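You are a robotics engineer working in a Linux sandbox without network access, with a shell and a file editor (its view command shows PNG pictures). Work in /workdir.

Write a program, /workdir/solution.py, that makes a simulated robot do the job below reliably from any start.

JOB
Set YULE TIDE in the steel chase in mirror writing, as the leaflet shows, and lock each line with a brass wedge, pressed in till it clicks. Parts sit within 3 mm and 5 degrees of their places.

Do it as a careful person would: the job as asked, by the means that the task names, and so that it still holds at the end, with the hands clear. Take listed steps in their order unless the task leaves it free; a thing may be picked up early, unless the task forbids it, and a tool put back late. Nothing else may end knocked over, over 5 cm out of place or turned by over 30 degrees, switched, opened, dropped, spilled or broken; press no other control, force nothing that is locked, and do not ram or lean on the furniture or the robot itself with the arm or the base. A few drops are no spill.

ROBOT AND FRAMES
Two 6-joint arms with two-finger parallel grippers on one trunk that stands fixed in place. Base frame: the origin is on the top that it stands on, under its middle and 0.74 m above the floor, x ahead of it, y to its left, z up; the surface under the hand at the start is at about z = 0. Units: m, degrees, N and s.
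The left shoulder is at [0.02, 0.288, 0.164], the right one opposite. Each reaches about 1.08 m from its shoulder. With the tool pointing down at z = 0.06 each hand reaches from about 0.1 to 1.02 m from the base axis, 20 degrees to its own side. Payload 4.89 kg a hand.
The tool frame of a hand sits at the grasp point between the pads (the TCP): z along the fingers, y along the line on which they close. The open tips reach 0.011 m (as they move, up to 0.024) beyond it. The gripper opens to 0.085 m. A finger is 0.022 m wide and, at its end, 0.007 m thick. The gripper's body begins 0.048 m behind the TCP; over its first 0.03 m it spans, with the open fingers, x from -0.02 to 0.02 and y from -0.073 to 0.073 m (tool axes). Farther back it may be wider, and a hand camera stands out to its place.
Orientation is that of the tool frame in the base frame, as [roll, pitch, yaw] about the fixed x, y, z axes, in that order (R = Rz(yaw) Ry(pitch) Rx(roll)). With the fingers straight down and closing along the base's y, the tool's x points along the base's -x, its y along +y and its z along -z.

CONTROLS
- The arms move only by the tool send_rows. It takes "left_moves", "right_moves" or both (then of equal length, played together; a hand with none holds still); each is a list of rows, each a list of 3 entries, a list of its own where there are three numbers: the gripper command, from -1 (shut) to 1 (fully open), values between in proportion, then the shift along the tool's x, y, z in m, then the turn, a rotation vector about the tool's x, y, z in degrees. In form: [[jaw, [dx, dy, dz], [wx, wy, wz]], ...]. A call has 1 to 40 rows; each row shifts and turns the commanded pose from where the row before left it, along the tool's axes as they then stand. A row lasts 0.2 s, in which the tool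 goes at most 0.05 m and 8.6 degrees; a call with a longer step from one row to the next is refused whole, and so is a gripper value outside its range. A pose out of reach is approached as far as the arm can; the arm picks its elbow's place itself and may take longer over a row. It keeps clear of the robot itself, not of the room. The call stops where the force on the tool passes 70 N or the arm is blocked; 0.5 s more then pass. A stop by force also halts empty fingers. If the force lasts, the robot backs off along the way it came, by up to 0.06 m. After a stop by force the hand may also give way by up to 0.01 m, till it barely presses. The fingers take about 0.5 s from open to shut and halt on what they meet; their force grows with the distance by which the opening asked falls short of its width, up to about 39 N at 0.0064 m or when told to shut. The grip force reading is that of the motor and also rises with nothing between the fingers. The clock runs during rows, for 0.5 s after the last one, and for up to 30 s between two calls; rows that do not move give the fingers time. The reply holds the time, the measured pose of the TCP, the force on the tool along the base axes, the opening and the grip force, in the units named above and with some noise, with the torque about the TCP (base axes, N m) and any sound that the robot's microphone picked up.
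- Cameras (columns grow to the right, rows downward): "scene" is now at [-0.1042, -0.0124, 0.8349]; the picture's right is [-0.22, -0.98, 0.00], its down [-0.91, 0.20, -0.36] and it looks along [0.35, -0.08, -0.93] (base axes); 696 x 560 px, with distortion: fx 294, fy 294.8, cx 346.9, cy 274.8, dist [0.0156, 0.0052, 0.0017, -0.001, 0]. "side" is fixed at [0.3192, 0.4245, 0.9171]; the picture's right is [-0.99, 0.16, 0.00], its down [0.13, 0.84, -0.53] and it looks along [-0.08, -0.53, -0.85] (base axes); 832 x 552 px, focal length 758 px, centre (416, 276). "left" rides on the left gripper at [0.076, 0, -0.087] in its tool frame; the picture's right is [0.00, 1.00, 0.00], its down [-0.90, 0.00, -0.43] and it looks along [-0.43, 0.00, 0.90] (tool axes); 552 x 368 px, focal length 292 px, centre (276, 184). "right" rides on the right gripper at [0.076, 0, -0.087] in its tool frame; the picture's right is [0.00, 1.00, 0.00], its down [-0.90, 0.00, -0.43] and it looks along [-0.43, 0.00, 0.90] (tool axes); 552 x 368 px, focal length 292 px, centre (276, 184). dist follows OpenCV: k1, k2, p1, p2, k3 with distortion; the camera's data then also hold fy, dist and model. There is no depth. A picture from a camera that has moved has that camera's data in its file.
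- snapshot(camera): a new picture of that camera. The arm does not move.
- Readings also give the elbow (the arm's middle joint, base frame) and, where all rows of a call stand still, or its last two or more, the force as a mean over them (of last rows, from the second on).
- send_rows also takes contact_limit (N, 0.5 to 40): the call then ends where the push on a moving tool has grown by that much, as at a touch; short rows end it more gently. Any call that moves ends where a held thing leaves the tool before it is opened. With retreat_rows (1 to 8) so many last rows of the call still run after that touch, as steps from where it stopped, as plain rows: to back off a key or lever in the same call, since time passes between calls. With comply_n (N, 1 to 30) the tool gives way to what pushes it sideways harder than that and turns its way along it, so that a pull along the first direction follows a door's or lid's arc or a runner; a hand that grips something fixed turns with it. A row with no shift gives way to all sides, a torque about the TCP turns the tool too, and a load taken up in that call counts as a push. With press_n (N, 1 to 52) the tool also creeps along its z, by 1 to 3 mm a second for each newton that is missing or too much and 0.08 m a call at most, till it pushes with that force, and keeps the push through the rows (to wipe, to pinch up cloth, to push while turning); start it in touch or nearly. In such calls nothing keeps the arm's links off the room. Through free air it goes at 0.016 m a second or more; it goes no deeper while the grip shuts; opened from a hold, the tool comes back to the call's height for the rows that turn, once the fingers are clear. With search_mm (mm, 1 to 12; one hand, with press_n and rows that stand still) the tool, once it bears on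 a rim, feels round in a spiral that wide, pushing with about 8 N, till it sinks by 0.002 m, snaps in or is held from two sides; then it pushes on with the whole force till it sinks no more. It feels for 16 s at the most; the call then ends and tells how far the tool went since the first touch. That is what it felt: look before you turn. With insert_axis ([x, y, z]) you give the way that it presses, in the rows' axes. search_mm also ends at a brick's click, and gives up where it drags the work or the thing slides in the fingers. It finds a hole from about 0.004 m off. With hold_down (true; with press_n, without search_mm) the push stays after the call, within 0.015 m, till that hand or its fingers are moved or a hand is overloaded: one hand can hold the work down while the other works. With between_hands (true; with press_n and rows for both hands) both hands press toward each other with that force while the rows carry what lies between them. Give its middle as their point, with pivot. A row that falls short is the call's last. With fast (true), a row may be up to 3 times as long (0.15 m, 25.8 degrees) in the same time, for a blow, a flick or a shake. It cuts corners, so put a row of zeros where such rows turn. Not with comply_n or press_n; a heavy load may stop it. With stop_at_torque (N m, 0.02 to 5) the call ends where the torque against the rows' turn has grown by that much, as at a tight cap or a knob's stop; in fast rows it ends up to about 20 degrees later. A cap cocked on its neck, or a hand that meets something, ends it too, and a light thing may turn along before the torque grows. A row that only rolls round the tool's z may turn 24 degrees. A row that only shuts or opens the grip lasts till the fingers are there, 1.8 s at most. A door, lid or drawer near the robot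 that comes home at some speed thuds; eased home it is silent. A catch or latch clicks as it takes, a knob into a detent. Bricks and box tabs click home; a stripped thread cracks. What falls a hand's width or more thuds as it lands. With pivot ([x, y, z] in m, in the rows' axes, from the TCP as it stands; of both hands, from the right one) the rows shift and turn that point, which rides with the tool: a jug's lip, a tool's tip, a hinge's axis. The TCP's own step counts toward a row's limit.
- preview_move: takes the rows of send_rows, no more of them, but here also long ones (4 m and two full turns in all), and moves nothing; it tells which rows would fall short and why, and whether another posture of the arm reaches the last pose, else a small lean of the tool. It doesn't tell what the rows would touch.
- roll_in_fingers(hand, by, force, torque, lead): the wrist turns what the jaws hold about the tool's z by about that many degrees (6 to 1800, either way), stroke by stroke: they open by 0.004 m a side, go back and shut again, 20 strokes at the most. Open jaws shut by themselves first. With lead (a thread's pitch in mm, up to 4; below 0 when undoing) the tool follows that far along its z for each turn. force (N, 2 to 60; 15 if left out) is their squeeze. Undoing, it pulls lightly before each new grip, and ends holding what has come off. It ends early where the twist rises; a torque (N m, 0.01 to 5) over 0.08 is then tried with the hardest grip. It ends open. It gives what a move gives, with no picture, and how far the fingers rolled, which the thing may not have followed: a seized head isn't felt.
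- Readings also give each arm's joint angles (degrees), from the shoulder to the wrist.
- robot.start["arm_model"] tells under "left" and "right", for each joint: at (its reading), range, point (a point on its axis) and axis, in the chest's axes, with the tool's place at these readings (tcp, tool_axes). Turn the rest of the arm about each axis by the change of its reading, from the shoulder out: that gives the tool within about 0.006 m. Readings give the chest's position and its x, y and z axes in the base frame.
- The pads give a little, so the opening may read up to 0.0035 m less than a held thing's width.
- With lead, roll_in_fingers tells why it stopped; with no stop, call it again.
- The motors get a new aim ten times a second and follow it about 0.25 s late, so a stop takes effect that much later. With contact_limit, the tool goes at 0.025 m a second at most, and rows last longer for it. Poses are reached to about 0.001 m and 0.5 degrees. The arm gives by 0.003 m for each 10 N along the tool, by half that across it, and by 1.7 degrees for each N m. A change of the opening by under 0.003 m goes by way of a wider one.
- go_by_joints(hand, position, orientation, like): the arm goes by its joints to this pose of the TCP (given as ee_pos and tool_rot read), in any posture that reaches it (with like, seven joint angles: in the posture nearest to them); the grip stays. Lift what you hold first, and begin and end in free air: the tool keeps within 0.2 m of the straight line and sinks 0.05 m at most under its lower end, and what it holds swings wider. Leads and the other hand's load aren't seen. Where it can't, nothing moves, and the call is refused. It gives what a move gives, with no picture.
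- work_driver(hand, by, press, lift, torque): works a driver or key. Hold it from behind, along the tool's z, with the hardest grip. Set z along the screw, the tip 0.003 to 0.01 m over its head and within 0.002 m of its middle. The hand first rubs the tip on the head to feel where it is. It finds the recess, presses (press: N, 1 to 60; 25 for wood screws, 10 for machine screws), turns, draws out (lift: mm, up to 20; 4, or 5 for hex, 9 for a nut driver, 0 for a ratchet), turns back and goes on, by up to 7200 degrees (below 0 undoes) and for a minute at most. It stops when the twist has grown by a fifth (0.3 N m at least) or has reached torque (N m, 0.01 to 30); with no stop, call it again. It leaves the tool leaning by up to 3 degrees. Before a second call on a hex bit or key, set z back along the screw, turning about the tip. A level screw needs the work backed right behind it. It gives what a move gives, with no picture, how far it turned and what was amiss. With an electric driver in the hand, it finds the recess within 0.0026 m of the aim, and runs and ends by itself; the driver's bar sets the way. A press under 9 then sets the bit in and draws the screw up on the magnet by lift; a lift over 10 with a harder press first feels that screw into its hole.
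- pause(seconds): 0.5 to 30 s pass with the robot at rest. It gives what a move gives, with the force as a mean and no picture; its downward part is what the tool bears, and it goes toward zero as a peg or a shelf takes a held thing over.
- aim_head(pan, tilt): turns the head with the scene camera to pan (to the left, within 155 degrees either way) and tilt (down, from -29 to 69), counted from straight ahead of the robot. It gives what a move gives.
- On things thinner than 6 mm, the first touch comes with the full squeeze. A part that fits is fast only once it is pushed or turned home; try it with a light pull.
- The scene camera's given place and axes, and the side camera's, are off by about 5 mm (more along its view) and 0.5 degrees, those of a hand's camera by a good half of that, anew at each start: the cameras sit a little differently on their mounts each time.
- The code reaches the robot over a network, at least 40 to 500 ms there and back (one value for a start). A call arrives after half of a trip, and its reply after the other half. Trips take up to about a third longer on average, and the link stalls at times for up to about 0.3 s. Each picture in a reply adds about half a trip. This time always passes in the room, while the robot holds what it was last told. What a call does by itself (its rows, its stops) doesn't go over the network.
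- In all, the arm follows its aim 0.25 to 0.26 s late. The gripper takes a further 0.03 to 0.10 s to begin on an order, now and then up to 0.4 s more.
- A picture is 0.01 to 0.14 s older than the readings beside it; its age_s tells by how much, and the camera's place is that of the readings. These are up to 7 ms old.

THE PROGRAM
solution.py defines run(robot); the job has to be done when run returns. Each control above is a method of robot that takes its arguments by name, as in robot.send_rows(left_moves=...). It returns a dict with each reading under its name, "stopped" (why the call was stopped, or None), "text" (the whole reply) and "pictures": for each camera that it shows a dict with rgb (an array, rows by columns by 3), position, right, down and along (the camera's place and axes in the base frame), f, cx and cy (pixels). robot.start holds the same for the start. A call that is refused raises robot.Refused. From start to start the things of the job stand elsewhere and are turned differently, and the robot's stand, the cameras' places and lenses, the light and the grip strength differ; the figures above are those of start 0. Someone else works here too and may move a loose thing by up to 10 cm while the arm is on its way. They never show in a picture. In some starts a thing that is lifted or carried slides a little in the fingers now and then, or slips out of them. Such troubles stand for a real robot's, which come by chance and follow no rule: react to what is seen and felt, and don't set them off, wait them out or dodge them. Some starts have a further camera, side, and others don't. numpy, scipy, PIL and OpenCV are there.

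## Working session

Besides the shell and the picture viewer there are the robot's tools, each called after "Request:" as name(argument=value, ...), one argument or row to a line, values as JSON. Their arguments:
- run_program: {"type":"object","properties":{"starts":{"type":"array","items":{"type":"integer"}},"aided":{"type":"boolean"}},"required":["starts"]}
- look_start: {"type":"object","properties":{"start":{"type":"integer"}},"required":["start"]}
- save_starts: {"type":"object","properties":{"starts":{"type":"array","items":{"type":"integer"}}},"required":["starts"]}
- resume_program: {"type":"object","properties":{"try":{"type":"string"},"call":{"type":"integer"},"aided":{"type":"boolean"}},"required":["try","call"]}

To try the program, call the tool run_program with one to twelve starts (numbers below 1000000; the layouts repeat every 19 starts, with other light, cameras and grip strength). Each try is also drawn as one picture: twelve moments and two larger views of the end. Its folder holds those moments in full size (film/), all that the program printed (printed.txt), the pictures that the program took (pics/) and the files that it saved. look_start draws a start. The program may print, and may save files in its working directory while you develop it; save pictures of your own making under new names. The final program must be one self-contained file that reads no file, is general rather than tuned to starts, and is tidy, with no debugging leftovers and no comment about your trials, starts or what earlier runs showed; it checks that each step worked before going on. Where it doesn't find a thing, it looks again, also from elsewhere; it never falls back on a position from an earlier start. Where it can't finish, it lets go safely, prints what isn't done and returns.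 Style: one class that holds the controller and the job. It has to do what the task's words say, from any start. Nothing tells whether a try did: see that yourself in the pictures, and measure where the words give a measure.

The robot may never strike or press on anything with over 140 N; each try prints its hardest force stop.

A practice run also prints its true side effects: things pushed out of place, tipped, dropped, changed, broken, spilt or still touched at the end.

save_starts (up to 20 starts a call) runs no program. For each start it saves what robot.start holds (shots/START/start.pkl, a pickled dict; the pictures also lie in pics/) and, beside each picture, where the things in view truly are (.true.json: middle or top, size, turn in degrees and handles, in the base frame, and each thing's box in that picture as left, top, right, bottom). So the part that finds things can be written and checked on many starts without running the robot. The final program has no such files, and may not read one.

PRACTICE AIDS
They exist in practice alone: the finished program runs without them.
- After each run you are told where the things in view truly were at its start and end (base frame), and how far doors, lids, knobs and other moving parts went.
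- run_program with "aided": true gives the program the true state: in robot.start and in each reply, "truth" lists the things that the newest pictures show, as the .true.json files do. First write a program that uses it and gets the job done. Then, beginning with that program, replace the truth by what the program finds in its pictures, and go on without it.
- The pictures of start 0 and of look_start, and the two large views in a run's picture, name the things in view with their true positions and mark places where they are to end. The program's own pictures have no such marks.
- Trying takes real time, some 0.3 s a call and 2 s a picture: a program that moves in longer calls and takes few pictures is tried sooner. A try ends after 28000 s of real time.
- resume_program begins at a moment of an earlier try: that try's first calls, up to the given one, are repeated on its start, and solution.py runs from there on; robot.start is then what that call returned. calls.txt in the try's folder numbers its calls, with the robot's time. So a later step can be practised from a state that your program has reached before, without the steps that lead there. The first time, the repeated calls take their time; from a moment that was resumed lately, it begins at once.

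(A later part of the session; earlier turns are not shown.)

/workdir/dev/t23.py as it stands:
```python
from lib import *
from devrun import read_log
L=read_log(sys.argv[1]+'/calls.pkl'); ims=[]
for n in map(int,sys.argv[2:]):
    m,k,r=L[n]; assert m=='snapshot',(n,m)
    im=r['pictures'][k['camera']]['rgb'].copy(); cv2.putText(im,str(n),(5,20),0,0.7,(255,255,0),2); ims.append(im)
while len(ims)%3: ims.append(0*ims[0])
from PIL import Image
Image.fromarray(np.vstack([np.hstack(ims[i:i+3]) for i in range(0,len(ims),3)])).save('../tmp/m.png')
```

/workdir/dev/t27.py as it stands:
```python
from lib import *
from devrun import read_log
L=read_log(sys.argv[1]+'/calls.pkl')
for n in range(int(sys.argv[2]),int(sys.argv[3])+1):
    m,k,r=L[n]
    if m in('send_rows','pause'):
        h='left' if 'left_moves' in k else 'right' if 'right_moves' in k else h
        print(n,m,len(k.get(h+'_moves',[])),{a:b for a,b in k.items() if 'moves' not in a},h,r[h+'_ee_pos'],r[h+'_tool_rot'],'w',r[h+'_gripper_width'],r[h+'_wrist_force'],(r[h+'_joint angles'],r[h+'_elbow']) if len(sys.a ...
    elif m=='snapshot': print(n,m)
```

View /workdir/tmp/m2.png

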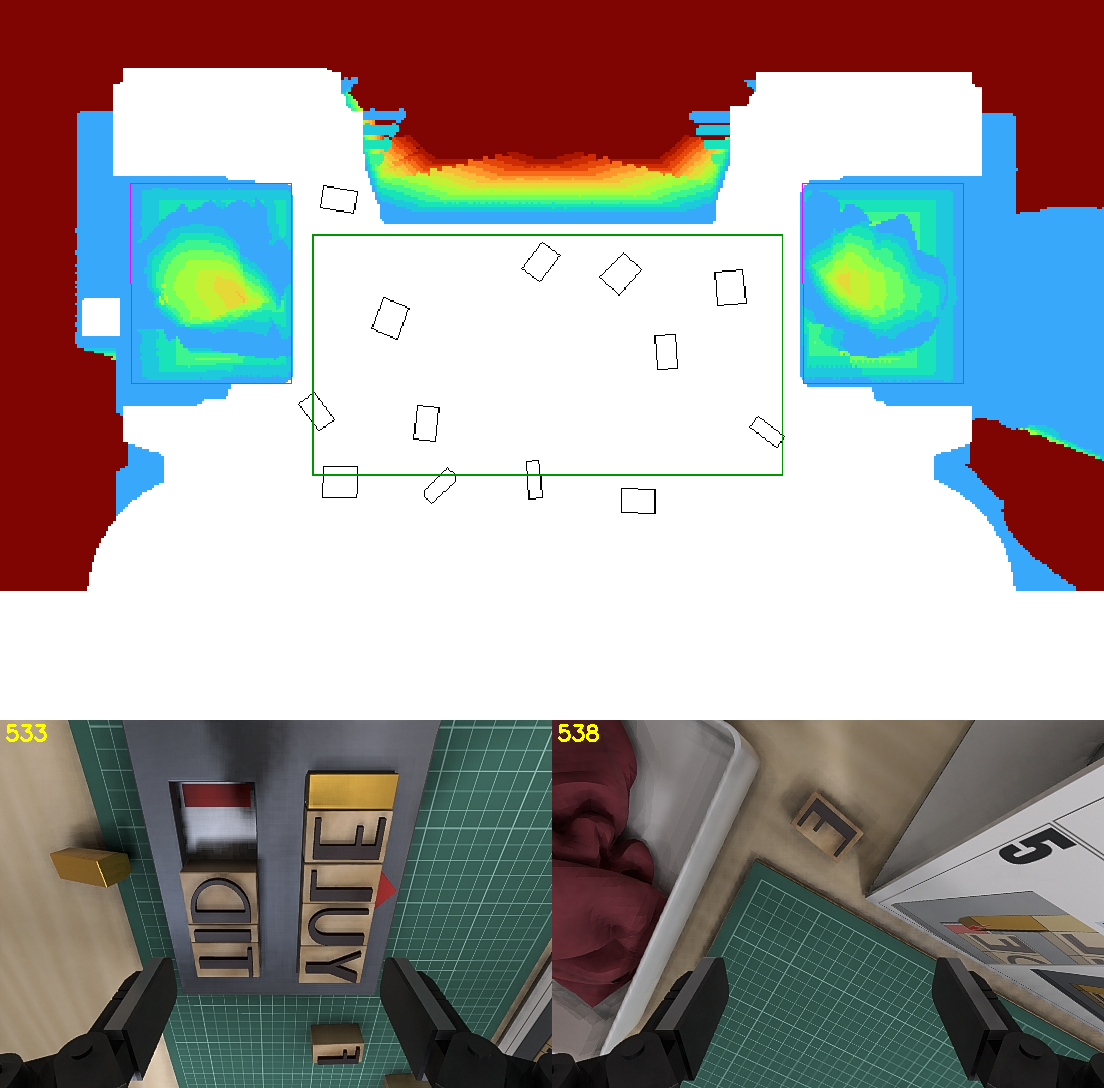

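Request:
run_program(
  starts=[129,130,131,133,134,135,136,137,138,139,140,141],
  aided=true,
)

```text
start 129: the program ran to its end; ended at 870 s after 604 calls; force stops 0; side effects: none; picture: runs/022_start129/film.png
truly, at the start (base frame, m): letter y block middle [0.24, 0.277, 0.021], turned -171.0 degrees; letter u block middle [0.437, -0.06, 0.021], turned -92.0 degrees; letter l block middle [0.489, 0.281, 0.021], turned 71.0 degrees; letter e block middle [0.355, -0.212, 0.021], turned 135.0 degrees; letter t block middle [0.276, -0.231, 0.021], turned 2.0 degrees; letter i block middle [0.369, 0.228, 0.021], turned -62.0 degrees; letter d block middle [0.202, 0.002, 0.017], turned 179.0 degrees; letter e block middle [0.24, 0.219, 0.021], turned 73.0 degrees; brass wedge middle [0.247, -0.288, 0.019], turned 91.0 degrees; brass wedge middle [0.431, 0.004, 0.019], turned 144.0 degrees; letter v block middle [0.45, -0.225, 0.021], turned -85.0 degrees; type leaflet middle [0.625, 0.005, 0.133], turned -90.0 degrees; letter f block middle [0.37, -0.145, 0.021], turned -87.0 degrees; blue t-shirt middle [0.459, -0.41, 0.038]; grey shirt tray middle [0.455, -0.415, 0.025], turned -90.0 degrees; type project board middle [0.365, 0.005, 0.005], turned -90.0 degrees
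truly, at the end (base frame, m): letter y block middle [0.354, -0.045, 0.024], turned -90.0 degrees; letter u block middle [0.354, -0.013, 0.024], turned -90.0 degrees; letter l block middle [0.354, 0.014, 0.024], turned -90.0 degrees; letter e block middle [0.354, 0.04, 0.024], turned -90.0 degrees; letter t block middle [0.286, -0.041, 0.024], turned -90.0 degrees; letter i block middle [0.286, -0.02, 0.024], turned 90.0 degrees; letter d block middle [0.286, 0.004, 0.024], turned -90.0 degrees; letter e block middle [0.286, 0.035, 0.024], turned -90.0 degrees; brass wedge middle [0.354, 0.062, 0.022], turned -90.0 degrees; brass wedge middle [0.286, 0.057, 0.022], turned -90.0 degrees; red t-shirt middle [0.45, 0.429, 0.039]; blue t-shirt middle [0.459, -0.41, 0.038]; white shirt tray middle [0.455, 0.425, 0.025], turned -90.0 degrees; letter v block middle [0.45, -0.225, 0.021], turned -85.0 degrees; grey shirt tray middle [0.455, -0.415, 0.025], turned -90.0 degrees; letter f block middle [0.37, -0.145, 0.021], turned -87.0 degrees
Both lines are set and locked.
calls 604 clock 869.4 real 1209 cpu 47

start 130: the program ran to its end; ended at 1082 s after 722 calls; force stops 0; side effects: none; picture: runs/022_start130/film.png
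truly, at the start (base frame, m): letter y block middle [0.335, 0.251, 0.021], turned -114.0 degrees; letter u block middle [0.289, -0.274, 0.021], turned -95.0 degrees; letter l block middle [0.166, 0.258, 0.021], turned -174.0 degrees; letter e block middle [0.277, -0.206, 0.021], turned 95.0 degrees; letter t block middle [0.088, 0.017, 0.012], turned -29.0 degrees; letter i block middle [0.414, 0.057, 0.021], turned 73.0 degrees; letter d block middle [0.232, 0.317, 0.017], turned 49.0 degrees; letter e block middle [0.136, 0.117, 0.012], turned -9.0 degrees; brass wedge middle [0.142, -0.076, 0.01], turned 17.0 degrees; brass wedge middle [0.146, -0.136, 0.008], turned 3.0 degrees; red t-shirt middle [0.4, 0.429, 0.039]; white shirt tray middle [0.405, 0.425, 0.025], turned -90.0 degrees; type leaflet middle [0.58, -0.019, 0.133], turned -90.0 degrees; type project board middle [0.315, 0.005, 0.005], turned -90.0 degrees; steel type chase middle [0.27, 0.005, 0.016], turned -90.0 degrees; letter p block middle [0.23, 0.155, 0.021], turned -96.0 degrees
truly, at the end (base frame, m): letter y block middle [0.304, -0.045, 0.024], turned -90.0 degrees; letter u block middle [0.304, -0.013, 0.024], turned -90.0 degrees; letter l block middle [0.304, 0.014, 0.024], turned -90.0 degrees; letter e block middle [0.304, 0.04, 0.024], turned -90.0 degrees; letter t block middle [0.236, -0.041, 0.024], turned -90.0 degrees; letter i block middle [0.236, -0.02, 0.024], turned -90.0 degrees; letter d block middle [0.235, 0.004, 0.024], turned -90.0 degrees; letter e block middle [0.236, 0.035, 0.024], turned -90.0 degrees; brass wedge middle [0.236, 0.057, 0.022], turned -90.0 degrees; brass wedge middle [0.304, 0.062, 0.022], turned 90.0 degrees; red t-shirt middle [0.4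, 0.429, 0.039]; blue t-shirt middle [0.409, -0.41, 0.038]; white shirt tray middle [0.405, 0.425, 0.025], turned -90.0 degrees; grey shirt tray middle [0.405, -0.415, 0.025], turned -90.0 degrees; letter v block middle [0.4, -0.225, 0.021], turned -85.0 degrees; letter f block middle [0.32, -0.145, 0.021], turned -87.0 degrees
Both lines are set and locked.
calls 722 clock 1082.3 real 1494 cpu 73

start 131: the program ran to its end; ended at 954 s after 662 calls; force stops 0; side effects: none; picture: runs/022_start131/film.png
truly, at the start (base frame, m): letter y block middle [0.115, 0.159, 0.012], turned -25.0 degrees; letter u block middle [0.198, -0.304, 0.021], turned 68.0 degrees; letter l block middle [0.078, 0.071, 0.012], turned -137.0 degrees; letter e block middle [0.335, -0.328, 0.021], turned 141.0 degrees; letter t block middle [0.431, 0.04, 0.021], turned 62.0 degrees; letter i block middle [0.287, 0.215, 0.021], turned 57.0 degrees; letter d block middle [0.385, -0.033, 0.021], turned 158.0 degrees; letter e block middle [0.387, 0.17, 0.021], turned 131.0 degrees; brass wedge middle [0.448, -0.134, 0.019], turned 163.0 degrees; brass wedge middle [0.237, -0.192, 0.019], turned 13.0 degrees; type leaflet middle [0.575, -0.045, 0.133], turned -90.0 degrees; letter v block middle [0.4, -0.275, 0.021], turned -85.0 degrees; letter f block middle [0.32, -0.195, 0.021], turned -87.0 degrees; blue t-shirt middle [0.409, -0.46, 0.038]; grey shirt tray middle [0.405, -0.465, 0.025], turned -90.0 degrees; red t-shirt middle [0.4, 0.379, 0.039]
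truly, at the end (base frame, m): letter y block middle [0.304, -0.095, 0.024], turned -90.0 degrees; letter u block middle [0.304, -0.063, 0.024], turned -90.0 degrees; letter l block middle [0.304, -0.036, 0.024], turned -90.0 degrees; letter e block middle [0.304, -0.01, 0.024], turned -90.0 degrees; letter t block middle [0.236, -0.091, 0.024], turned -90.0 degrees; letter i block middle [0.236, -0.069, 0.024], turned 90.0 degrees; letter d block middle [0.236, -0.046, 0.024], turned -90.0 degrees; letter e block middle [0.236, -0.015, 0.024], turned -90.0 degrees; brass wedge middle [0.304, 0.013, 0.022], turned 90.0 degrees; brass wedge middle [0.236, 0.008, 0.022], turned 90.0 degrees; red t-shirt middle [0.4, 0.379, 0.039]; blue t-shirt middle [0.409, -0.46, 0.038]; white shirt tray middle [0.405, 0.375, 0.025], turned -90.0 degrees; grey shirt tray middle [0.405, -0.465, 0.025], turned -90.0 degrees; letter v block middle [0.4, -0.275, 0.021], turned -85.0 degrees; letter f block middle [0.32, -0.195, 0.021], turned -87.0 degrees
Both lines are set and locked.
calls 662 clock 954.1 real 1382 cpu 61

start 133: the program ran to its end; ended at 1083 s after 672 calls; force stops 0; side effects: none; picture: runs/022_start133/film.png
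truly, at the start (base frame, m): letter y block middle [0.149, 0.223, 0.017], turned 54.0 degrees; letter u block middle [0.287, -0.31, 0.021], turned -177.0 degrees; letter l block middle [0.15, -0.062, 0.017], turned -93.0 degrees; letter e block middle [0.219, -0.287, 0.021], turned -126.0 degrees; letter t block middle [0.42, -0.107, 0.021], turned -5.0 degrees; letter i block middle [0.148, 0.035, 0.016], turned 47.0 degrees; letter d block middle [0.398, 0.088, 0.021], turned 54.0 degrees; letter e block middle [0.078, 0.111, 0.012], turned 127.0 degrees; brass wedge middle [0.239, -0.412, 0.01], turned -171.0 degrees; brass wedge middle [0.129, -0.197, 0.01], turned 91.0 degrees; type leaflet middle [0.578, 0.007, 0.133], turned -89.0 degrees; blue t-shirt middle [0.409, -0.459, 0.038]; letter v block middle [0.4, -0.275, 0.021], turned -85.0 degrees; grey shirt tray middle [0.405, -0.465, 0.025], turned -90.0 degrees; type project board middle [0.315, -0.045, 0.005], turned -90.0 degrees; red t-shirt middle [0.4, 0.379, 0.039]
truly, at the end (base frame, m): letter y block middle [0.304, -0.095, 0.024], turned -90.0 degrees; letter u block middle [0.304, -0.063, 0.024], turned -90.0 degrees; letter l block middle [0.304, -0.036, 0.024], turned -90.0 degrees; letter e block middle [0.304, -0.01, 0.024], turned -90.0 degrees; letter t block middle [0.236, -0.091, 0.024], turned -90.0 degrees; letter i block middle [0.236, -0.069, 0.024], turned -90.0 degrees; letter d block middle [0.236, -0.046, 0.024], turned -90.0 degrees; letter e block middle [0.236, -0.015, 0.024], turned -90.0 degrees; brass wedge middle [0.304, 0.013, 0.022], turned 90.0 degrees; brass wedge middle [0.236, 0.007, 0.022], turned 90.0 degrees; red t-shirt middle [0.4, 0.379, 0.039]; blue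 t-shirt middle [0.409, -0.459, 0.038]; white shirt tray middle [0.405, 0.375, 0.025], turned -90.0 degrees; grey shirt tray middle [0.405, -0.465, 0.025], turned -90.0 degrees; letter v block middle [0.4, -0.275, 0.021], turned -85.0 degrees; letter f block middle [0.32, -0.195, 0.021], turned -87.0 degrees
Both lines are set and locked.
calls 672 clock 1083.0 real 1402 cpu 59

start 134: the program ran to its end; ended at 1046 s after 616 calls; force stops 0; side effects: none; picture: runs/022_start134/film.png
truly, at the start (base frame, m): letter y block middle [0.443, 0.052, 0.021], turned 94.0 degrees; letter u block middle [0.127, -0.086, 0.012], turned -178.0 degrees; letter l block middle [0.225, 0.346, 0.021], turned 142.0 degrees; letter e block middle [0.29, -0.022, 0.021], turned 1.0 degrees; letter t block middle [0.152, 0.007, 0.012], turned 41.0 degrees; letter i block middle [0.328, 0.215, 0.021], turned -91.0 degrees; letter d block middle [0.184, 0.192, 0.012], turned 112.0 degrees; letter e block middle [0.464, 0.145, 0.021], turned -115.0 degrees; brass wedge middle [0.282, -0.131, 0.019], turned 91.0 degrees; brass wedge middle [0.2, 0.078, 0.015], turned -120.0 degrees; red t-shirt middle [0.45, 0.529, 0.039]; white shirt tray middle [0.455, 0.525, 0.025], turned -90.0 degrees; type leaflet middle [0.625, 0.105, 0.133], turned -90.0 degrees; letter v block middle [0.45, -0.125, 0.021], turned -85.0 degrees; letter f block middle [0.37, -0.045, 0.021], turned -87.0 degrees; blue t-shirt middle [0.459, -0.31, 0.038]
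truly, at the end (base frame, m): letter y block middle [0.354, 0.055, 0.024], turned -90.0 degrees; letter u block middle [0.354, 0.087, 0.024], turned -90.0 degrees; letter l block middle [0.354, 0.114, 0.024], turned -90.0 degrees; letter e block middle [0.286, 0.135, 0.024], turned -90.0 degrees; letter t block middle [0.286, 0.059, 0.024], turned -90.0 degrees; letter i block middle [0.286, 0.081, 0.024], turned -90.0 degrees; letter d block middle [0.286, 0.104, 0.024], turned -90.0 degrees; letter e block middle [0.354, 0.14, 0.024], turned -90.0 degrees; brass wedge middle [0.286, 0.158, 0.022], turned 90.0 degrees; brass wedge middle [0.354, 0.163, 0.022], turned -90.0 degrees; blue t-shirt middle [0.459, -0.31, 0.038]; grey shirt tray middle [0.455, -0.315, 0.025], turned -90.0 degrees; red t-shirt middle [0.45, 0.529, 0.039]; letter p block middle [0.28, 0.255, 0.021], turned -96.0 degrees; white shirt tray middle [0.455, 0.525, 0.025], turned -90.0 degrees; letter v block middle [0.45, -0.125, 0.021], turned -85.0 degrees
Both lines are set and locked.
calls 616 clock 1045.6 real 1396 cpu 54

start 135: the program ran to its end; ended at 1138 s after 756 calls; force stops 0; side effects: none; picture: runs/022_start135/film.png
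truly, at the start (base frame, m): letter y block middle [0.15, -0.042, 0.012], turned 95.0 degrees; letter u block middle [0.432, -0.06, 0.021], turned 52.0 degrees; letter l block middle [0.358, 0.266, 0.021], turned 96.0 degrees; letter e block middle [0.472, 0.179, 0.021], turned 84.0 degrees; letter t block middle [0.279, -0.264, 0.021], turned 66.0 degrees; letter i block middle [0.195, 0.176, 0.007], turned 21.0 degrees; letter d block middle [0.258, 0.305, 0.02], turned -166.0 degrees; letter e block middle [0.346, 0.193, 0.021], turned 2.0 degrees; brass wedge middle [0.486, -0.013, 0.019], turned 171.0 degrees; brass wedge middle [0.243, -0.187, 0.019], turned -110.0 degrees; type leaflet middle [0.625, 0.005, 0.133], turned -90.0 degrees; letter v block middle [0.45, -0.225, 0.021], turned -85.0 degrees; red t-shirt middle [0.45, 0.429, 0.039]; letter f block middle [0.37, -0.145, 0.021], turned -87.0 degrees; white shirt tray middle [0.455, 0.425, 0.025], turned -90.0 degrees; blue t-shirt middle [0.459, -0.41, 0.038]
truly, at the end (base frame, m): letter y block middle [0.354, -0.045, 0.024], turned -90.0 degrees; letter u block middle [0.354, -0.013, 0.024], turned -90.0 degrees; letter l block middle [0.354, 0.015, 0.024], turned -90.0 degrees; letter e block middle [0.286, 0.035, 0.024], turned -90.0 degrees; letter t block middle [0.286, -0.041, 0.024], turned -90.0 degrees; letter i block middle [0.286, -0.019, 0.024], turned -90.0 degrees; letter d block middle [0.286, 0.004, 0.024], turned -90.0 degrees; letter e block middle [0.354, 0.04, 0.024], turned -90.0 degrees; brass wedge middle [0.354, 0.063, 0.022], turned 90.0 degrees; brass wedge middle [0.286, 0.058, 0.022], turned -90.0 degrees; red t-shirt middle [0.45, 0.429, 0.039]; blue t-shirt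 middle [0.459, -0.41, 0.038]; white shirt tray middle [0.455, 0.425, 0.025], turned -90.0 degrees; grey shirt tray middle [0.455, -0.415, 0.025], turned -90.0 degrees; letter v block middle [0.45, -0.225, 0.021], turned -85.0 degrees; letter f block middle [0.37, -0.145, 0.021], turned -87.0 degrees
Setback: the fingers missed the L.
Both lines are set and locked.
calls 756 clock 1137.9 real 1604 cpu 94

start 136: the program ran to its end; ended at 1110 s after 813 calls; force stops 0; side effects: none; picture: runs/022_start136/film.png
truly, at the start (base frame, m): letter y block middle [0.206, 0.263, 0.018], turned 178.0 degrees; letter u block middle [0.467, -0.088, 0.021], turned 47.0 degrees; letter l block middle [0.294, 0.293, 0.021], turned -52.0 degrees; letter e block middle [0.482, 0.012, 0.021], turned 52.0 degrees; letter t block middle [0.183, -0.11, 0.012], turned 179.0 degrees; letter i block middle [0.202, 0.138, 0.017], turned -132.0 degrees; letter d block middle [0.411, 0.201, 0.021], turned -112.0 degrees; letter e block middle [0.559, 0.265, 0.012], turned -10.0 degrees; brass wedge middle [0.21, 0.02, 0.017], turned 94.0 degrees; brass wedge middle [0.269, -0.271, 0.019], turned -37.0 degrees; type leaflet middle [0.625, 0.005, 0.133], turned -90.0 degrees; red t-shirt middle [0.45, 0.429, 0.039]; white shirt tray middle [0.455, 0.425, 0.025], turned -90.0 degrees; letter v block middle [0.45, -0.225, 0.021], turned -85.0 degrees; letter f block middle [0.37, -0.145, 0.021], turned -87.0 degrees; type project board middle [0.365, 0.005, 0.005], turned -90.0 degrees
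truly, at the end (base frame, m): letter y block middle [0.354, -0.045, 0.024], turned -90.0 degrees; letter u block middle [0.354, -0.013, 0.024], turned -90.0 degrees; letter l block middle [0.354, 0.015, 0.024], turned -90.0 degrees; letter e block middle [0.354, 0.041, 0.024], turned -90.0 degrees; letter t block middle [0.286, -0.041, 0.024], turned -90.0 degrees; letter i block middle [0.286, -0.019, 0.024], turned 90.0 degrees; letter d block middle [0.286, 0.005, 0.024], turned -90.0 degrees; letter e block middle [0.286, 0.035, 0.024], turned -90.0 degrees; brass wedge middle [0.354, 0.063, 0.022], turned -90.0 degrees; brass wedge middle [0.286, 0.058, 0.022], turned 90.0 degrees; red t-shirt middle [0.45, 0.429, 0.039]; blue t-shirt middle [0.459, -0.41, 0.038]; white shirt tray middle [0.455, 0.425, 0.025], turned -90.0 degrees; grey shirt tray middle [0.455, -0.415, 0.025], turned -90.0 degrees; letter v block middle [0.45, -0.225, 0.021], turned -85.0 degrees; letter f block middle [0.37, -0.145, 0.021], turned -87.0 degrees
Setback: the L slipped out of the fingers.
Both lines are set and locked.
calls 813 clock 1110.2 real 1527 cpu 98

start 137: the program ran to its end; ended at 1126 s after 775 calls; force stops 0; side effects: none; picture: runs/022_start137/film.png
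truly, at the start (base frame, m): letter y block middle [0.244, 0.228, 0.021], turned -108.0 degrees; letter u block middle [0.161, -0.123, 0.021], turned -63.0 degrees; letter l block middle [0.116, -0.017, 0.021], turned -22.0 degrees; letter e block middle [0.374, 0.089, 0.021], turned -25.0 degrees; letter t block middle [0.094, -0.201, 0.012], turned 5.0 degrees; letter i block middle [0.107, 0.041, 0.018], turned 104.0 degrees; letter d block middle [0.422, 0.28, 0.019], turned 65.0 degrees; letter e block middle [0.356, 0.177, 0.021], turned -120.0 degrees; brass wedge middle [0.106, -0.105, 0.01], turned 3.0 degrees; brass wedge middle [0.325, -0.304, 0.008], turned -90.0 degrees; type leaflet middle [0.525, 0.005, 0.133], turned -90.0 degrees; letter v block middle [0.35, -0.225, 0.021], turned -85.0 degrees; red t-shirt middle [0.35, 0.429, 0.039]; white shirt tray middle [0.355, 0.425, 0.025], turned -90.0 degrees; letter f block middle [0.27, -0.145, 0.021], turned -87.0 degrees; blue t-shirt middle [0.359, -0.41, 0.038]
truly, at the end (base frame, m): letter y block middle [0.254, -0.045, 0.024], turned -90.0 degrees; letter u block middle [0.254, -0.013, 0.024], turned -90.0 degrees; letter l block middle [0.254, 0.014, 0.024], turned -90.0 degrees; letter e block middle [0.254, 0.04, 0.024], turned -90.0 degrees; letter t block middle [0.186, -0.041, 0.024], turned -90.0 degrees; letter i block middle [0.186, -0.019, 0.024], turned 90.0 degrees; letter d block middle [0.186, 0.005, 0.024], turned -90.0 degrees; letter e block middle [0.186, 0.035, 0.024], turned -90.0 degrees; brass wedge middle [0.254, 0.062, 0.022], turned -90.0 degrees; brass wedge middle [0.186, 0.057, 0.022], turned -90.0 degrees; red t-shirt middle [0.35, 0.429, 0.039]; blue t-shirt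 middle [0.359, -0.41, 0.038]; white shirt tray middle [0.355, 0.425, 0.025], turned -90.0 degrees; grey shirt tray middle [0.355, -0.416, 0.025], turned -90.0 degrees; letter v block middle [0.35, -0.225, 0.021], turned -85.0 degrees; letter f block middle [0.27, -0.145, 0.021], turned -87.0 degrees
Both lines are set and locked.
calls 775 clock 1126.0 real 1629 cpu 105

start 138: the program ran to its end; ended at 1179 s after 817 calls; force stops 0; side effects: none; picture: runs/022_start138/film.png
truly, at the start (base frame, m): letter y block middle [0.182, 0.126, 0.012], turned 82.0 degrees; letter u block middle [0.225, -0.187, 0.021], turned 73.0 degrees; letter l block middle [0.183, 0.177, 0.012], turned -61.0 degrees; letter e block middle [0.273, -0.271, 0.012], turned -116.0 degrees; letter t block middle [0.303, -0.066, 0.021], turned -99.0 degrees; letter i block middle [0.439, 0.063, 0.021], turned 17.0 degrees; letter d block middle [0.435, 0.146, 0.021], turned -98.0 degrees; letter e block middle [0.246, 0.374, 0.012], turned 54.0 degrees; brass wedge middle [0.496, -0.019, 0.019], turned -149.0 degrees; brass wedge middle [0.179, 0.004, 0.01], turned 104.0 degrees; type leaflet middle [0.625, 0.055, 0.133], turned -90.0 degrees; red t-shirt middle [0.45, 0.479, 0.039]; letter v block middle [0.45, -0.175, 0.021], turned -85.0 degrees; white shirt tray middle [0.455, 0.475, 0.025], turned -90.0 degrees; letter f block middle [0.37, -0.095, 0.021], turned -87.0 degrees; blue t-shirt middle [0.459, -0.36, 0.038]
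truly, at the end (base frame, m): letter y block middle [0.355, 0.005, 0.024], turned -90.0 degrees; letter u block middle [0.354, 0.037, 0.024], turned -90.0 degrees; letter l block middle [0.355, 0.064, 0.024], turned -90.0 degrees; letter e block middle [0.286, 0.085, 0.024], turned -90.0 degrees; letter t block middle [0.286, 0.009, 0.024], turned -90.0 degrees; letter i block middle [0.287, 0.03, 0.024], turned -90.0 degrees; letter d block middle [0.287, 0.054, 0.024], turned -90.0 degrees; letter e block middle [0.354, 0.09, 0.024], turned -90.0 degrees; brass wedge middle [0.286, 0.107, 0.022], turned 90.0 degrees; brass wedge middle [0.354, 0.113, 0.022], turned 90.0 degrees; red t-shirt middle [0.45, 0.479, 0.039]; blue t-shirt middle [0.459, -0.36, 0.038]; white shirt tray middle [0.455, 0.475, 0.025], turned -90.0 degrees; grey shirt tray middle [0.455, -0.365, 0.025], turned -90.0 degrees; letter v block middle [0.45, -0.175, 0.021], turned -85.0 degrees; letter p block middle [0.28, 0.205, 0.021], turned -96.0 degrees
Setback: the fingers missed the E.
Both lines are set and locked.
calls 817 clock 1179.3 real 1733 cpu 119

start 139: the program ran to its end; ended at 1025 s after 738 calls; force stops 0; side effects: none; picture: runs/022_start139/film.png
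truly, at the start (base frame, m): letter y block middle [0.503, 0.332, 0.021], turned -175.0 degrees; letter u block middle [0.126, -0.081, 0.012], turned -29.0 degrees; letter l block middle [0.182, 0.132, 0.012], turned -20.0 degrees; letter e block middle [0.488, 0.058, 0.021], turned -153.0 degrees; letter t block middle [0.126, -0.153, 0.012], turned -101.0 degrees; letter i block middle [0.216, 0.032, 0.021], turned -175.0 degrees; letter d block middle [0.455, 0.213, 0.021], turned -82.0 degrees; letter e block middle [0.462, 0.269, 0.021], turned -2.0 degrees; brass wedge middle [0.427, 0.064, 0.019], turned 102.0 degrees; brass wedge middle [0.335, -0.171, 0.019], turned -73.0 degrees; type leaflet middle [0.625, 0.055, 0.133], turned -90.0 degrees; red t-shirt middle [0.45, 0.479, 0.039]; letter v block middle [0.45, -0.175, 0.021], turned -85.0 degrees; white shirt tray middle [0.455, 0.475, 0.025], turned -90.0 degrees; letter f block middle [0.37, -0.095, 0.021], turned -87.0 degrees; type project board middle [0.365, 0.055, 0.005], turned -90.0 degrees
truly, at the end (base frame, m): letter y block middle [0.354, 0.005, 0.024], turned -90.0 degrees; letter u block middle [0.354, 0.037, 0.024], turned -90.0 degrees; letter l block middle [0.354, 0.064, 0.024], turned -90.0 degrees; letter e block middle [0.286, 0.085, 0.024], turned -90.0 degrees; letter t block middle [0.286, 0.009, 0.024], turned -90.0 degrees; letter i block middle [0.286, 0.031, 0.024], turned -90.0 degrees; letter d block middle [0.286, 0.054, 0.024], turned -90.0 degrees; letter e block middle [0.354, 0.09, 0.024], turned -90.0 degrees; brass wedge middle [0.286, 0.108, 0.022], turned 90.0 degrees; brass wedge middle [0.354, 0.113, 0.022], turned 90.0 degrees; red t-shirt middle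 [0.45, 0.479, 0.039]; blue t-shirt middle [0.459, -0.36, 0.038]; white shirt tray middle [0.455, 0.475, 0.025], turned -90.0 degrees; grey shirt tray middle [0.455, -0.365, 0.025], turned -90.0 degrees; letter v block middle [0.45, -0.175, 0.021], turned -85.0 degrees; letter f block middle [0.37, -0.095, 0.021], turned -87.0 degrees
Setback: the fingers met something at the E.
Setback: the fingers met something at the E.
Setback: the wedge is not where it was.
Both lines are set and locked.
calls 738 clock 1024.8 real 1407 cpu 68

start 140: the program ran to its end; ended at 1652 s after 992 calls; force stops 0; side effects: none; picture: runs/022_start140/film.png
truly, at the start (base frame, m): letter y block middle [0.268, 0.208, 0.021], turned 87.0 degrees; letter u block middle [0.275, -0.369, 0.012], turned 157.0 degrees; letter l block middle [0.203, 0.029, 0.018], turned -48.0 degrees; letter e block middle [0.496, 0.025, 0.021], turned -170.0 degrees; letter t block middle [0.189, 0.162, 0.015], turned 138.0 degrees; letter i block middle [0.332, 0.214, 0.021], turned 95.0 degrees; letter d block middle [0.424, 0.184, 0.021], turned 2.0 degrees; letter e block middle [0.188, 0.262, 0.014], turned -143.0 degrees; brass wedge middle [0.352, -0.258, 0.019], turned 55.0 degrees; brass wedge middle [0.184, -0.1, 0.01], turned 164.0 degrees; red t-shirt middle [0.45, 0.429, 0.039]; white shirt tray middle [0.455, 0.425, 0.025], turned -90.0 degrees; type leaflet middle [0.633, -0.007, 0.133], turned -90.0 degrees; letter v block middle [0.45, -0.225, 0.021], turned -85.0 degrees; letter f block middle [0.37, -0.145, 0.021], turned -87.0 degrees; type project board middle [0.365, 0.005, 0.005], turned -90.0 degrees
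truly, at the end (base frame, m): letter y block middle [0.354, -0.045, 0.024], turned -90.0 degrees; letter u block middle [0.354, -0.013, 0.024], turned -90.0 degrees; letter l block middle [0.354, 0.014, 0.024], turned -90.0 degrees; letter e block middle [0.354, 0.04, 0.024], turned -90.0 degrees; letter t block middle [0.286, -0.041, 0.024], turned -90.0 degrees; letter i block middle [0.286, -0.019, 0.024], turned 90.0 degrees; letter d block middle [0.286, 0.004, 0.024], turned -90.0 degrees; letter e block middle [0.286, 0.036, 0.024], turned -90.0 degrees; brass wedge middle [0.286, 0.058, 0.022], turned -90.0 degrees; brass wedge middle [0.354, 0.063, 0.022], turned 90.0 degrees; red t-shirt middle [0.45, 0.429, 0.039]; blue t-shirt middle [0.459, -0.41, 0.038]; white shirt tray middle [0.455, 0.425, 0.025], turned -90.0 degrees; grey shirt tray middle [0.455, -0.415, 0.025], turned -90.0 degrees; letter v block middle [0.45, -0.225, 0.021], turned -85.0 degrees; letter f block middle [0.37, -0.145, 0.021], turned -87.0 degrees
Setback: the fingers missed the Y.
Setback: the T slipped out of the fingers.
Both lines are set and locked.
calls 992 clock 1651.4 real 2165 cpu 205

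start 141: the program ran to its end; ended at 1216 s after 741 calls; force stops 0; side effects: none; picture: runs/022_start141/film.png
truly, at the start (base frame, m): letter y block middle [0.434, -0.05, 0.021], turned -83.0 degrees; letter u block middle [0.24, -0.314, 0.021], turned -159.0 degrees; letter l block middle [0.197, -0.167, 0.012], turned -166.0 degrees; letter e block middle [0.428, -0.225, 0.021], turned 173.0 degrees; letter t block middle [0.207, 0.053, 0.018], turned -98.0 degrees; letter i block middle [0.468, 0.143, 0.021], turned 160.0 degrees; letter d block middle [0.203, 0.151, 0.018], turned -30.0 degrees; letter e block middle [0.392, 0.146, 0.021], turned 79.0 degrees; brass wedge middle [0.444, -0.13, 0.019], turned -26.0 degrees; brass wedge middle [0.217, -0.409, 0.008], turned 83.0 degrees; letter v block middle [0.45, -0.325, 0.021], turned -85.0 degrees; blue t-shirt middle [0.459, -0.509, 0.038]; letter f block middle [0.37, -0.245, 0.021], turned -87.0 degrees; grey shirt tray middle [0.455, -0.515, 0.025], turned -90.0 degrees; red t-shirt middle [0.45, 0.329, 0.039]; type leaflet middle [0.625, -0.095, 0.133], turned -90.0 degrees
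truly, at the end (base frame, m): letter y block middle [0.354, -0.145, 0.024], turned -90.0 degrees; letter u block middle [0.354, -0.113, 0.024], turned -90.0 degrees; letter l block middle [0.353, -0.085, 0.024], turned -90.0 degrees; letter e block middle [0.286, -0.065, 0.024], turned -90.0 degrees; letter t block middle [0.286, -0.141, 0.024], turned -90.0 degrees; letter i block middle [0.286, -0.119, 0.024], turned -90.0 degrees; letter d block middle [0.286, -0.096, 0.024], turned -90.0 degrees; letter e block middle [0.353, -0.06, 0.024], turned -90.0 degrees; brass wedge middle [0.286, -0.042, 0.022], turned 90.0 degrees; brass wedge middle [0.354, -0.037, 0.022], turned 90.0 degrees; red t-shirt middle [0.45, 0.329, 0.039]; blue t-shirt middle [0.459, -0.509, 0.038]; white shirt tray middle [0.455, 0.325, 0.025], turned -90.0 degrees; grey shirt tray middle [0.455, -0.515, 0.025], turned -90.0 degrees; letter v block middle [0.45, -0.325, 0.021], turned -85.0 degrees; letter f block middle [0.37, -0.245, 0.021], turned -87.0 degrees
Setback: the arm was stopped on its way.
Both lines are set and locked.
calls 741 clock 1215.6 real 1603 cpu 98
```

```bash
cd /workdir/dev; for s in 135 138 139 140 141; do echo == $s; grep -B7 -A5 "SETBACK" ../runs/022_start$s/trace.txt | cut -c1-230; done
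```

```text
== 135
[190]     follow_chase chase q0.96 d [-0.5  0.7  0. ] [0. 0. 0.] 
[196]      feel False [-8.5 -0.2 -0.3] [-0.1  0.   0.1] [-0.2, 0.0, -0.1] 
[198]      feel True [ 2.1 -0.1  2.8] [-0.1  0.2  0.1] [0.5, 4.3, -0.5] 
[207]     follow_chase chase q1.00 d [0.7 0.5 0. ] [ 0.   0.  -0.1] 
[216]   identify 2 L t0 q0.86 sure [0.358 0.266 0.02 ] {} | true L t0 err [-0.1  0.5 -0.5] dyaw -0.5
[216]   way L left c0.2 SET lean0 ax1 sp14
[221]     pick_up L q0.90 d [ 0.2 -1.   0. ] [0.  0.  0.1] 
[227] SETBACK the fingers missed the L
[238]   identify 2 I t90 q0.20 unsure [0.362 0.285 0.016] {} | true E t0 err [15.9 92.  -5. ] dyaw 88.3
[271]     look from [0.62 0.5  0.37] -> None
[271]     look from [0.42 0.57 0.37] -> None
[302]     look from [ 0.62 -0.44  0.37] -> None
[302]     look from [ 0.42 -0.51  0.37] -> None
== 138
[547]      feel False [-8.2 -0.1  8.6] [ 0.   0.  -0.1] [0.0, -0.1, -0.4] 
[548]      press True [-8.4  0.2  0.7] [ 0.  0. -0.] [-0.4, 0.1, -0.8] 
[551]      feel False [1.3 0.2 3.2] [ 0.  0. -0.] [0.1, 1.4, -0.2] 
[560]     follow_chase chase q1.08 d [-0.4  0.6  0. ] [0.  0.  0.2] 
[569]   identify 2 E t0 q0.78 sure [ 0.274 -0.27   0.012] {} | true E t0 err [ 0.6  0.7 -0.5] dyaw 0.2
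[569]   way E right c11.6 shift lean0 ax0 sp14
[574]     pick_up E q0.78 d [0.4 0.3 0. ] [0.  0.  0.1] 
[580] SETBACK the fingers missed the E
[591]   identify 2 E t172 q0.37 unsure [ 0.292 -0.253  0.014] {} | true E t0 err [106.3  57.8   2.3] dyaw 28.1
[597]   identify 3 I t55 q0.29 unsure [ 0.313 -0.227  0.006] {} | true F t0 err [ -57.2 -132.4  -15.1] dyaw -4.6
[607]   identify 2 F t0 q0.86 sure [ 0.371 -0.095  0.02 ] {'E': 0.81} | true F t0 err [ 1.3 -0.4 -0.5] dyaw 0.4
[709] SURVEY 2 cpu 32 chase [0.3206 0.0548] -89.88 P(280,205 t0 q0.88) V(451,-175 t0 q0.78) F(371,-95 t0 q0.78) E(188,-312 t0 q0.64) wedge(496,-19 t102 q0.61)
[717]   identify 2 E t0 q0.80 sure [ 0.187 -0.312  0.012] {} | true E t0 err [ 1.2 -0.8 -0.5] dyaw 0.2
== 139
[302]      feel False [-7.9  0.3  6.7] [-0.   0.   0.1] [-0.7, 0.3, -1.0] 
[303]      press True [-7.5  0.6 -1.4] [0.1 0.  0.1] [-0.6, -1.1, 0.1] 
[306]      feel False [0.3 0.2 1.1] [0.1 0.1 0.1] [0.7, 1.7, -0.8] 
[313]     follow_chase chase q1.08 d [0.9 0.9 0. ] [ 0.   0.  -0.1] 
[322]   identify 2 E t0 q0.81 sure [0.462 0.269 0.02 ] {} | true E t0 err [ 0.4 -0.5 -0.5] dyaw -0.3
[322]   way E left c2.8 SET lean0 ax1 sp8
[327]     pick_up E q0.79 d [0.1 0.2 0. ] [0.  0.  0.4] 
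[332] SETBACK the fingers met something at the E
[342]   identify 2 E t0 q0.87 sure [0.462 0.269 0.02 ] {} | true E t0 err [ 0.3 -0.5 -0.5] dyaw -0.1
[342]   way E right c5.5 SET lean0 ax1 sp8
[349]     pick_up E q0.86 d [2.3 1.3 0. ] [0.  0.  0.4] 
[353] SETBACK the fingers met something at the E
[365]   identify 2 E t0 q0.87 sure [0.462 0.269 0.02 ] {} | true E t0 err [ 0.1 -0.3 -0.5] dyaw -0.1
[365]   way E left c10.1 shift lean0 ax0 sp14
[370]     pick_up E q0.92 d [-0.2 -0.2  0. ] [0. 0. 0.] 
[382] LAID E [0.468 0.3   0.02 ] t0 lean0
[391]   identify 2 E t0 q0.86 sure [0.469 0.3   0.02 ] {} | true E t0 err [-0.1 -0.1 -0.5] dyaw 0.2
--
[645]     follow_chase chase q1.05 d [1.1 0.3 0. ] [0. 0. 0.] 
[654]      feel False [-7.5  0.3  0.1] [ 0.1 -0.1  0. ] [0.6, 0.8, 1.1] 
[656]      feel False [0.5 0.3 0.5] [0.1 0.1 0. ] [-0.2, 2.6, -0.1] 
[665]     follow_chase chase q1.04 d [-0.9  0.7  0. ] [0.  0.  0.3] 
[676]   identify 2 wedge t0 q0.70 sure [0.428 0.065 0.018] {} | true wedge t0 err [ 0.6  0.6 -0.5] dyaw 0.5
[676]   way wedge left c3.3 SET lean0 ax1 sp8
[681]     pick_up wedge q0.29 d [-0.9 -0.7  0. ] [ 0.   0.  -1.5] 
[681] SETBACK the wedge is not where it was
[690]   identify 2 wedge t0 q0.78 sure [0.427 0.064 0.018] {} | true wedge t0 err [ 0.  -0.4 -0.5] dyaw -0.2
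[690]   way wedge left c3.7 SET lean0 ax1 sp14
[695]     pick_up wedge q0.39 d [-0.8  0.3  0. ] [0.  0.  0.9] 
[702] INSERT wedge left clock 978
[706]     follow_chase chase q1.02 d [1.1 0.1 0. ] [0. 0. 0.] 
== 140
[38]     look from [ 0.45 -0.54  0.37] -> None
[69]     look from [0.65 0.47 0.37] -> None
[69]     look from [0.45 0.54 0.37] -> None
[121] SURVEY 1 cpu 43 chase [0.3206 0.0052] -90.04 D(425,184 t0 q0.89) V(450,-224 t0 q0.86) Y(269,208 t0 q0.90) P(280,155 t0 q0.80) F(371,-144 t0 q0.81) E(497,25 t0 q0.70) U(276,-368 t0 q0.72) I(333,214 t0 q0.79) L(204,30 t18 q0.7
[131]   identify 2 Y t0 q0.92 sure [0.268 0.208 0.02 ] {} | true Y t0 err [ 0.4  0.  -0.5] dyaw -0.0
[131]   way Y right c2.0 SET lean0 ax1 sp14
[138]     pick_up Y q0.86 d [ 0.2 -0.5  0. ] [0.  0.  0.4] 
[144] SETBACK the fingers missed the Y
[157]   identify 2 L t180 q0.25 unsure [0.255 0.222 0.02 ] {} | true Y t0 err [  9.2 -41.3  -0.5] dyaw 89.8
[189]     look from [0.62 0.5  0.37] -> None
[189]     look from [0.42 0.57 0.37] -> None
[220]     look from [ 0.62 -0.44  0.37] -> None
[220]     look from [ 0.42 -0.51  0.37] -> None
--
[494] text: heard: snap
[495]      press True [-6.  -0.4 33.3]  [-3.0, -4.0, 15.1] 
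[508]   identify 2 T t17 q0.76 sure [0.189 0.162 0.015] {} | true T t18 err [ 0.3 -0.4  0.1] dyaw 0.3
[512]   identify 3 T t17 q0.79 sure [0.189 0.162 0.015] {} | true T t18 err [ 0.5 -0.4 -0.2] dyaw 0.2
[512]   way T right^ c4.7 SET lean17 ax1 sp14
[523]     pick_up T q0.71 d [ 1.  -1.   0.3] [-0.1 -0.   0.4] 
[528] INSERT T right clock 859
[530] SETBACK the T slipped out of the fingers
[639] SURVEY 3 cpu 36 chase [0.32   0.0052] -90.04 D(425,184 t0 q0.89) V(451,-224 t0 q0.87) P(280,155 t0 q0.84) F(371,-145 t0 q0.79) I(333,214 t0 q0.78) T(289,-31 t14 q0.73) E(189,262 t90 q0.78) wedge(352,-257 t0 q0.68)
[647]   identify 2 T t15 q0.89 sure [ 0.289 -0.031  0.028] {} | true T t15 err [-0.   0.1 -0.8] dyaw 0.2
[653]   identify 3 T t15 q0.83 sure [ 0.289 -0.03   0.028] {} | true T t15 err [ 0.   0.6 -1.1] dyaw 0.2
[653]   way T right c10.3 shift lean15 ax0 sp14
[658]     pick_up T q0.84 d [-1.  -0.1 -0.1] [-0.   0.2  0.6] 
== 141
[325]     follow_chase chase q1.02 d [ 0.2 -1.5  0. ] [0. 0. 0.] 
[325]     is_seated E q0.82 d [-0.5 -1.7  0. ] [ 0.   0.  -0.2] 
[336]   identify 2 wedge t87 q0.95 sure [ 0.215 -0.409  0.007] {} | true wedge t90 err [-2.  -0.2 -1. ] dyaw 13.0
[337] preview: right hand would fall short: row 5, 6, 7, 8, 20, 21 (row 5: the arm would meet the robot's body; short by 0.002 m and 6.0 degrees; another posture of 
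[338] preview: right hand would fall short: row 22, 23 (row 22: the arm would meet the robot's body; short by 0.003 m and 0.0 degrees; another posture of the arm rea
[339] preview: right hand would fall short: row 24, 25 (row 24: the arm would meet the robot's body; short by 0.005 m and 0.0 degrees; another posture of the arm rea
[340] preview: right hand would fall short: row 17 (row 17: the arm would meet the robot's body; short by 0.06 m and 0.0 degrees; another posture of the arm reaches 
[343] SETBACK the arm was stopped on its way
[354]   identify 2 wedge t90 q0.92 sure [ 0.215 -0.409  0.008] {} | true wedge t90 err [-1.7 -0.   0. ] dyaw -0.0
[355] preview: right hand would fall short: row 6, 7, 8, 9, 21 (row 6: the arm would meet the robot's body; short by 0.001 m and 4.0 degrees; another posture of the 
[356] preview: right hand would fall short: row 23 (row 23: the arm would meet the robot's body; short by 0.052 m and 0.0 degrees; another posture of the arm reaches
[357] preview: right hand would fall short: row 25 (row 25: the arm would meet the robot's body; short by 0.056 m and 0.0 degrees; another posture of the arm reaches
[358] preview: right hand would fall short: row 17 (row 17: the arm would meet the robot's body; short by 0.054 m and 0.0 degrees; another posture of the arm reaches
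```

```bash
cd /workdir/dev; python t27.py ../runs/022_start139 326 334 | cut -c1-330; python t27.py ../runs/022_start139 348 355 | cut -c1-330; python t27.py ../runs/022_start141 339 346 | cut -c1-400; python t23.py ../runs/022_start139 327 349
```

```text
342 send_rows 3 {} right [0.2232, -0.4208, 0.1591] [179.9, 20.0, 0.0] w 0.0849 [-0.5, -1.0, -0.4]  
343 send_rows 30 {} right [0.2228, -0.4148, 0.1598] [-172.6, 17.5, 25.1] w 0.0853 [0.3, 0.5, -0.7]  
345 send_rows 29 {} right [0.2579, -0.3672, 0.1601] [179.9, -9.8, -134.8] w 0.0853 [0.8, 0.0, 0.3]  
346 send_rows 3 {} right [0.2568, -0.3661, 0.0792] [-179.9, -10.0, -135.1] w 0.0853 [-0.1, -0.1, 0.2]  Traceback (most recent call last):
  File "/workdir/dev/t27.py", line 7, in <module>
    h='left' if 'left_moves' in k else 'right' if 'right_moves' in k else h
                                                                          ^
NameError: name 'h' is not defined
Traceback (most recent call last):
  File "/workdir/dev/t27.py", line 7, in <module>
    h='left' if 'left_moves' in k else 'right' if 'right_moves' in k else h
                                                                          ^
NameError: name 'h' is not defined
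```

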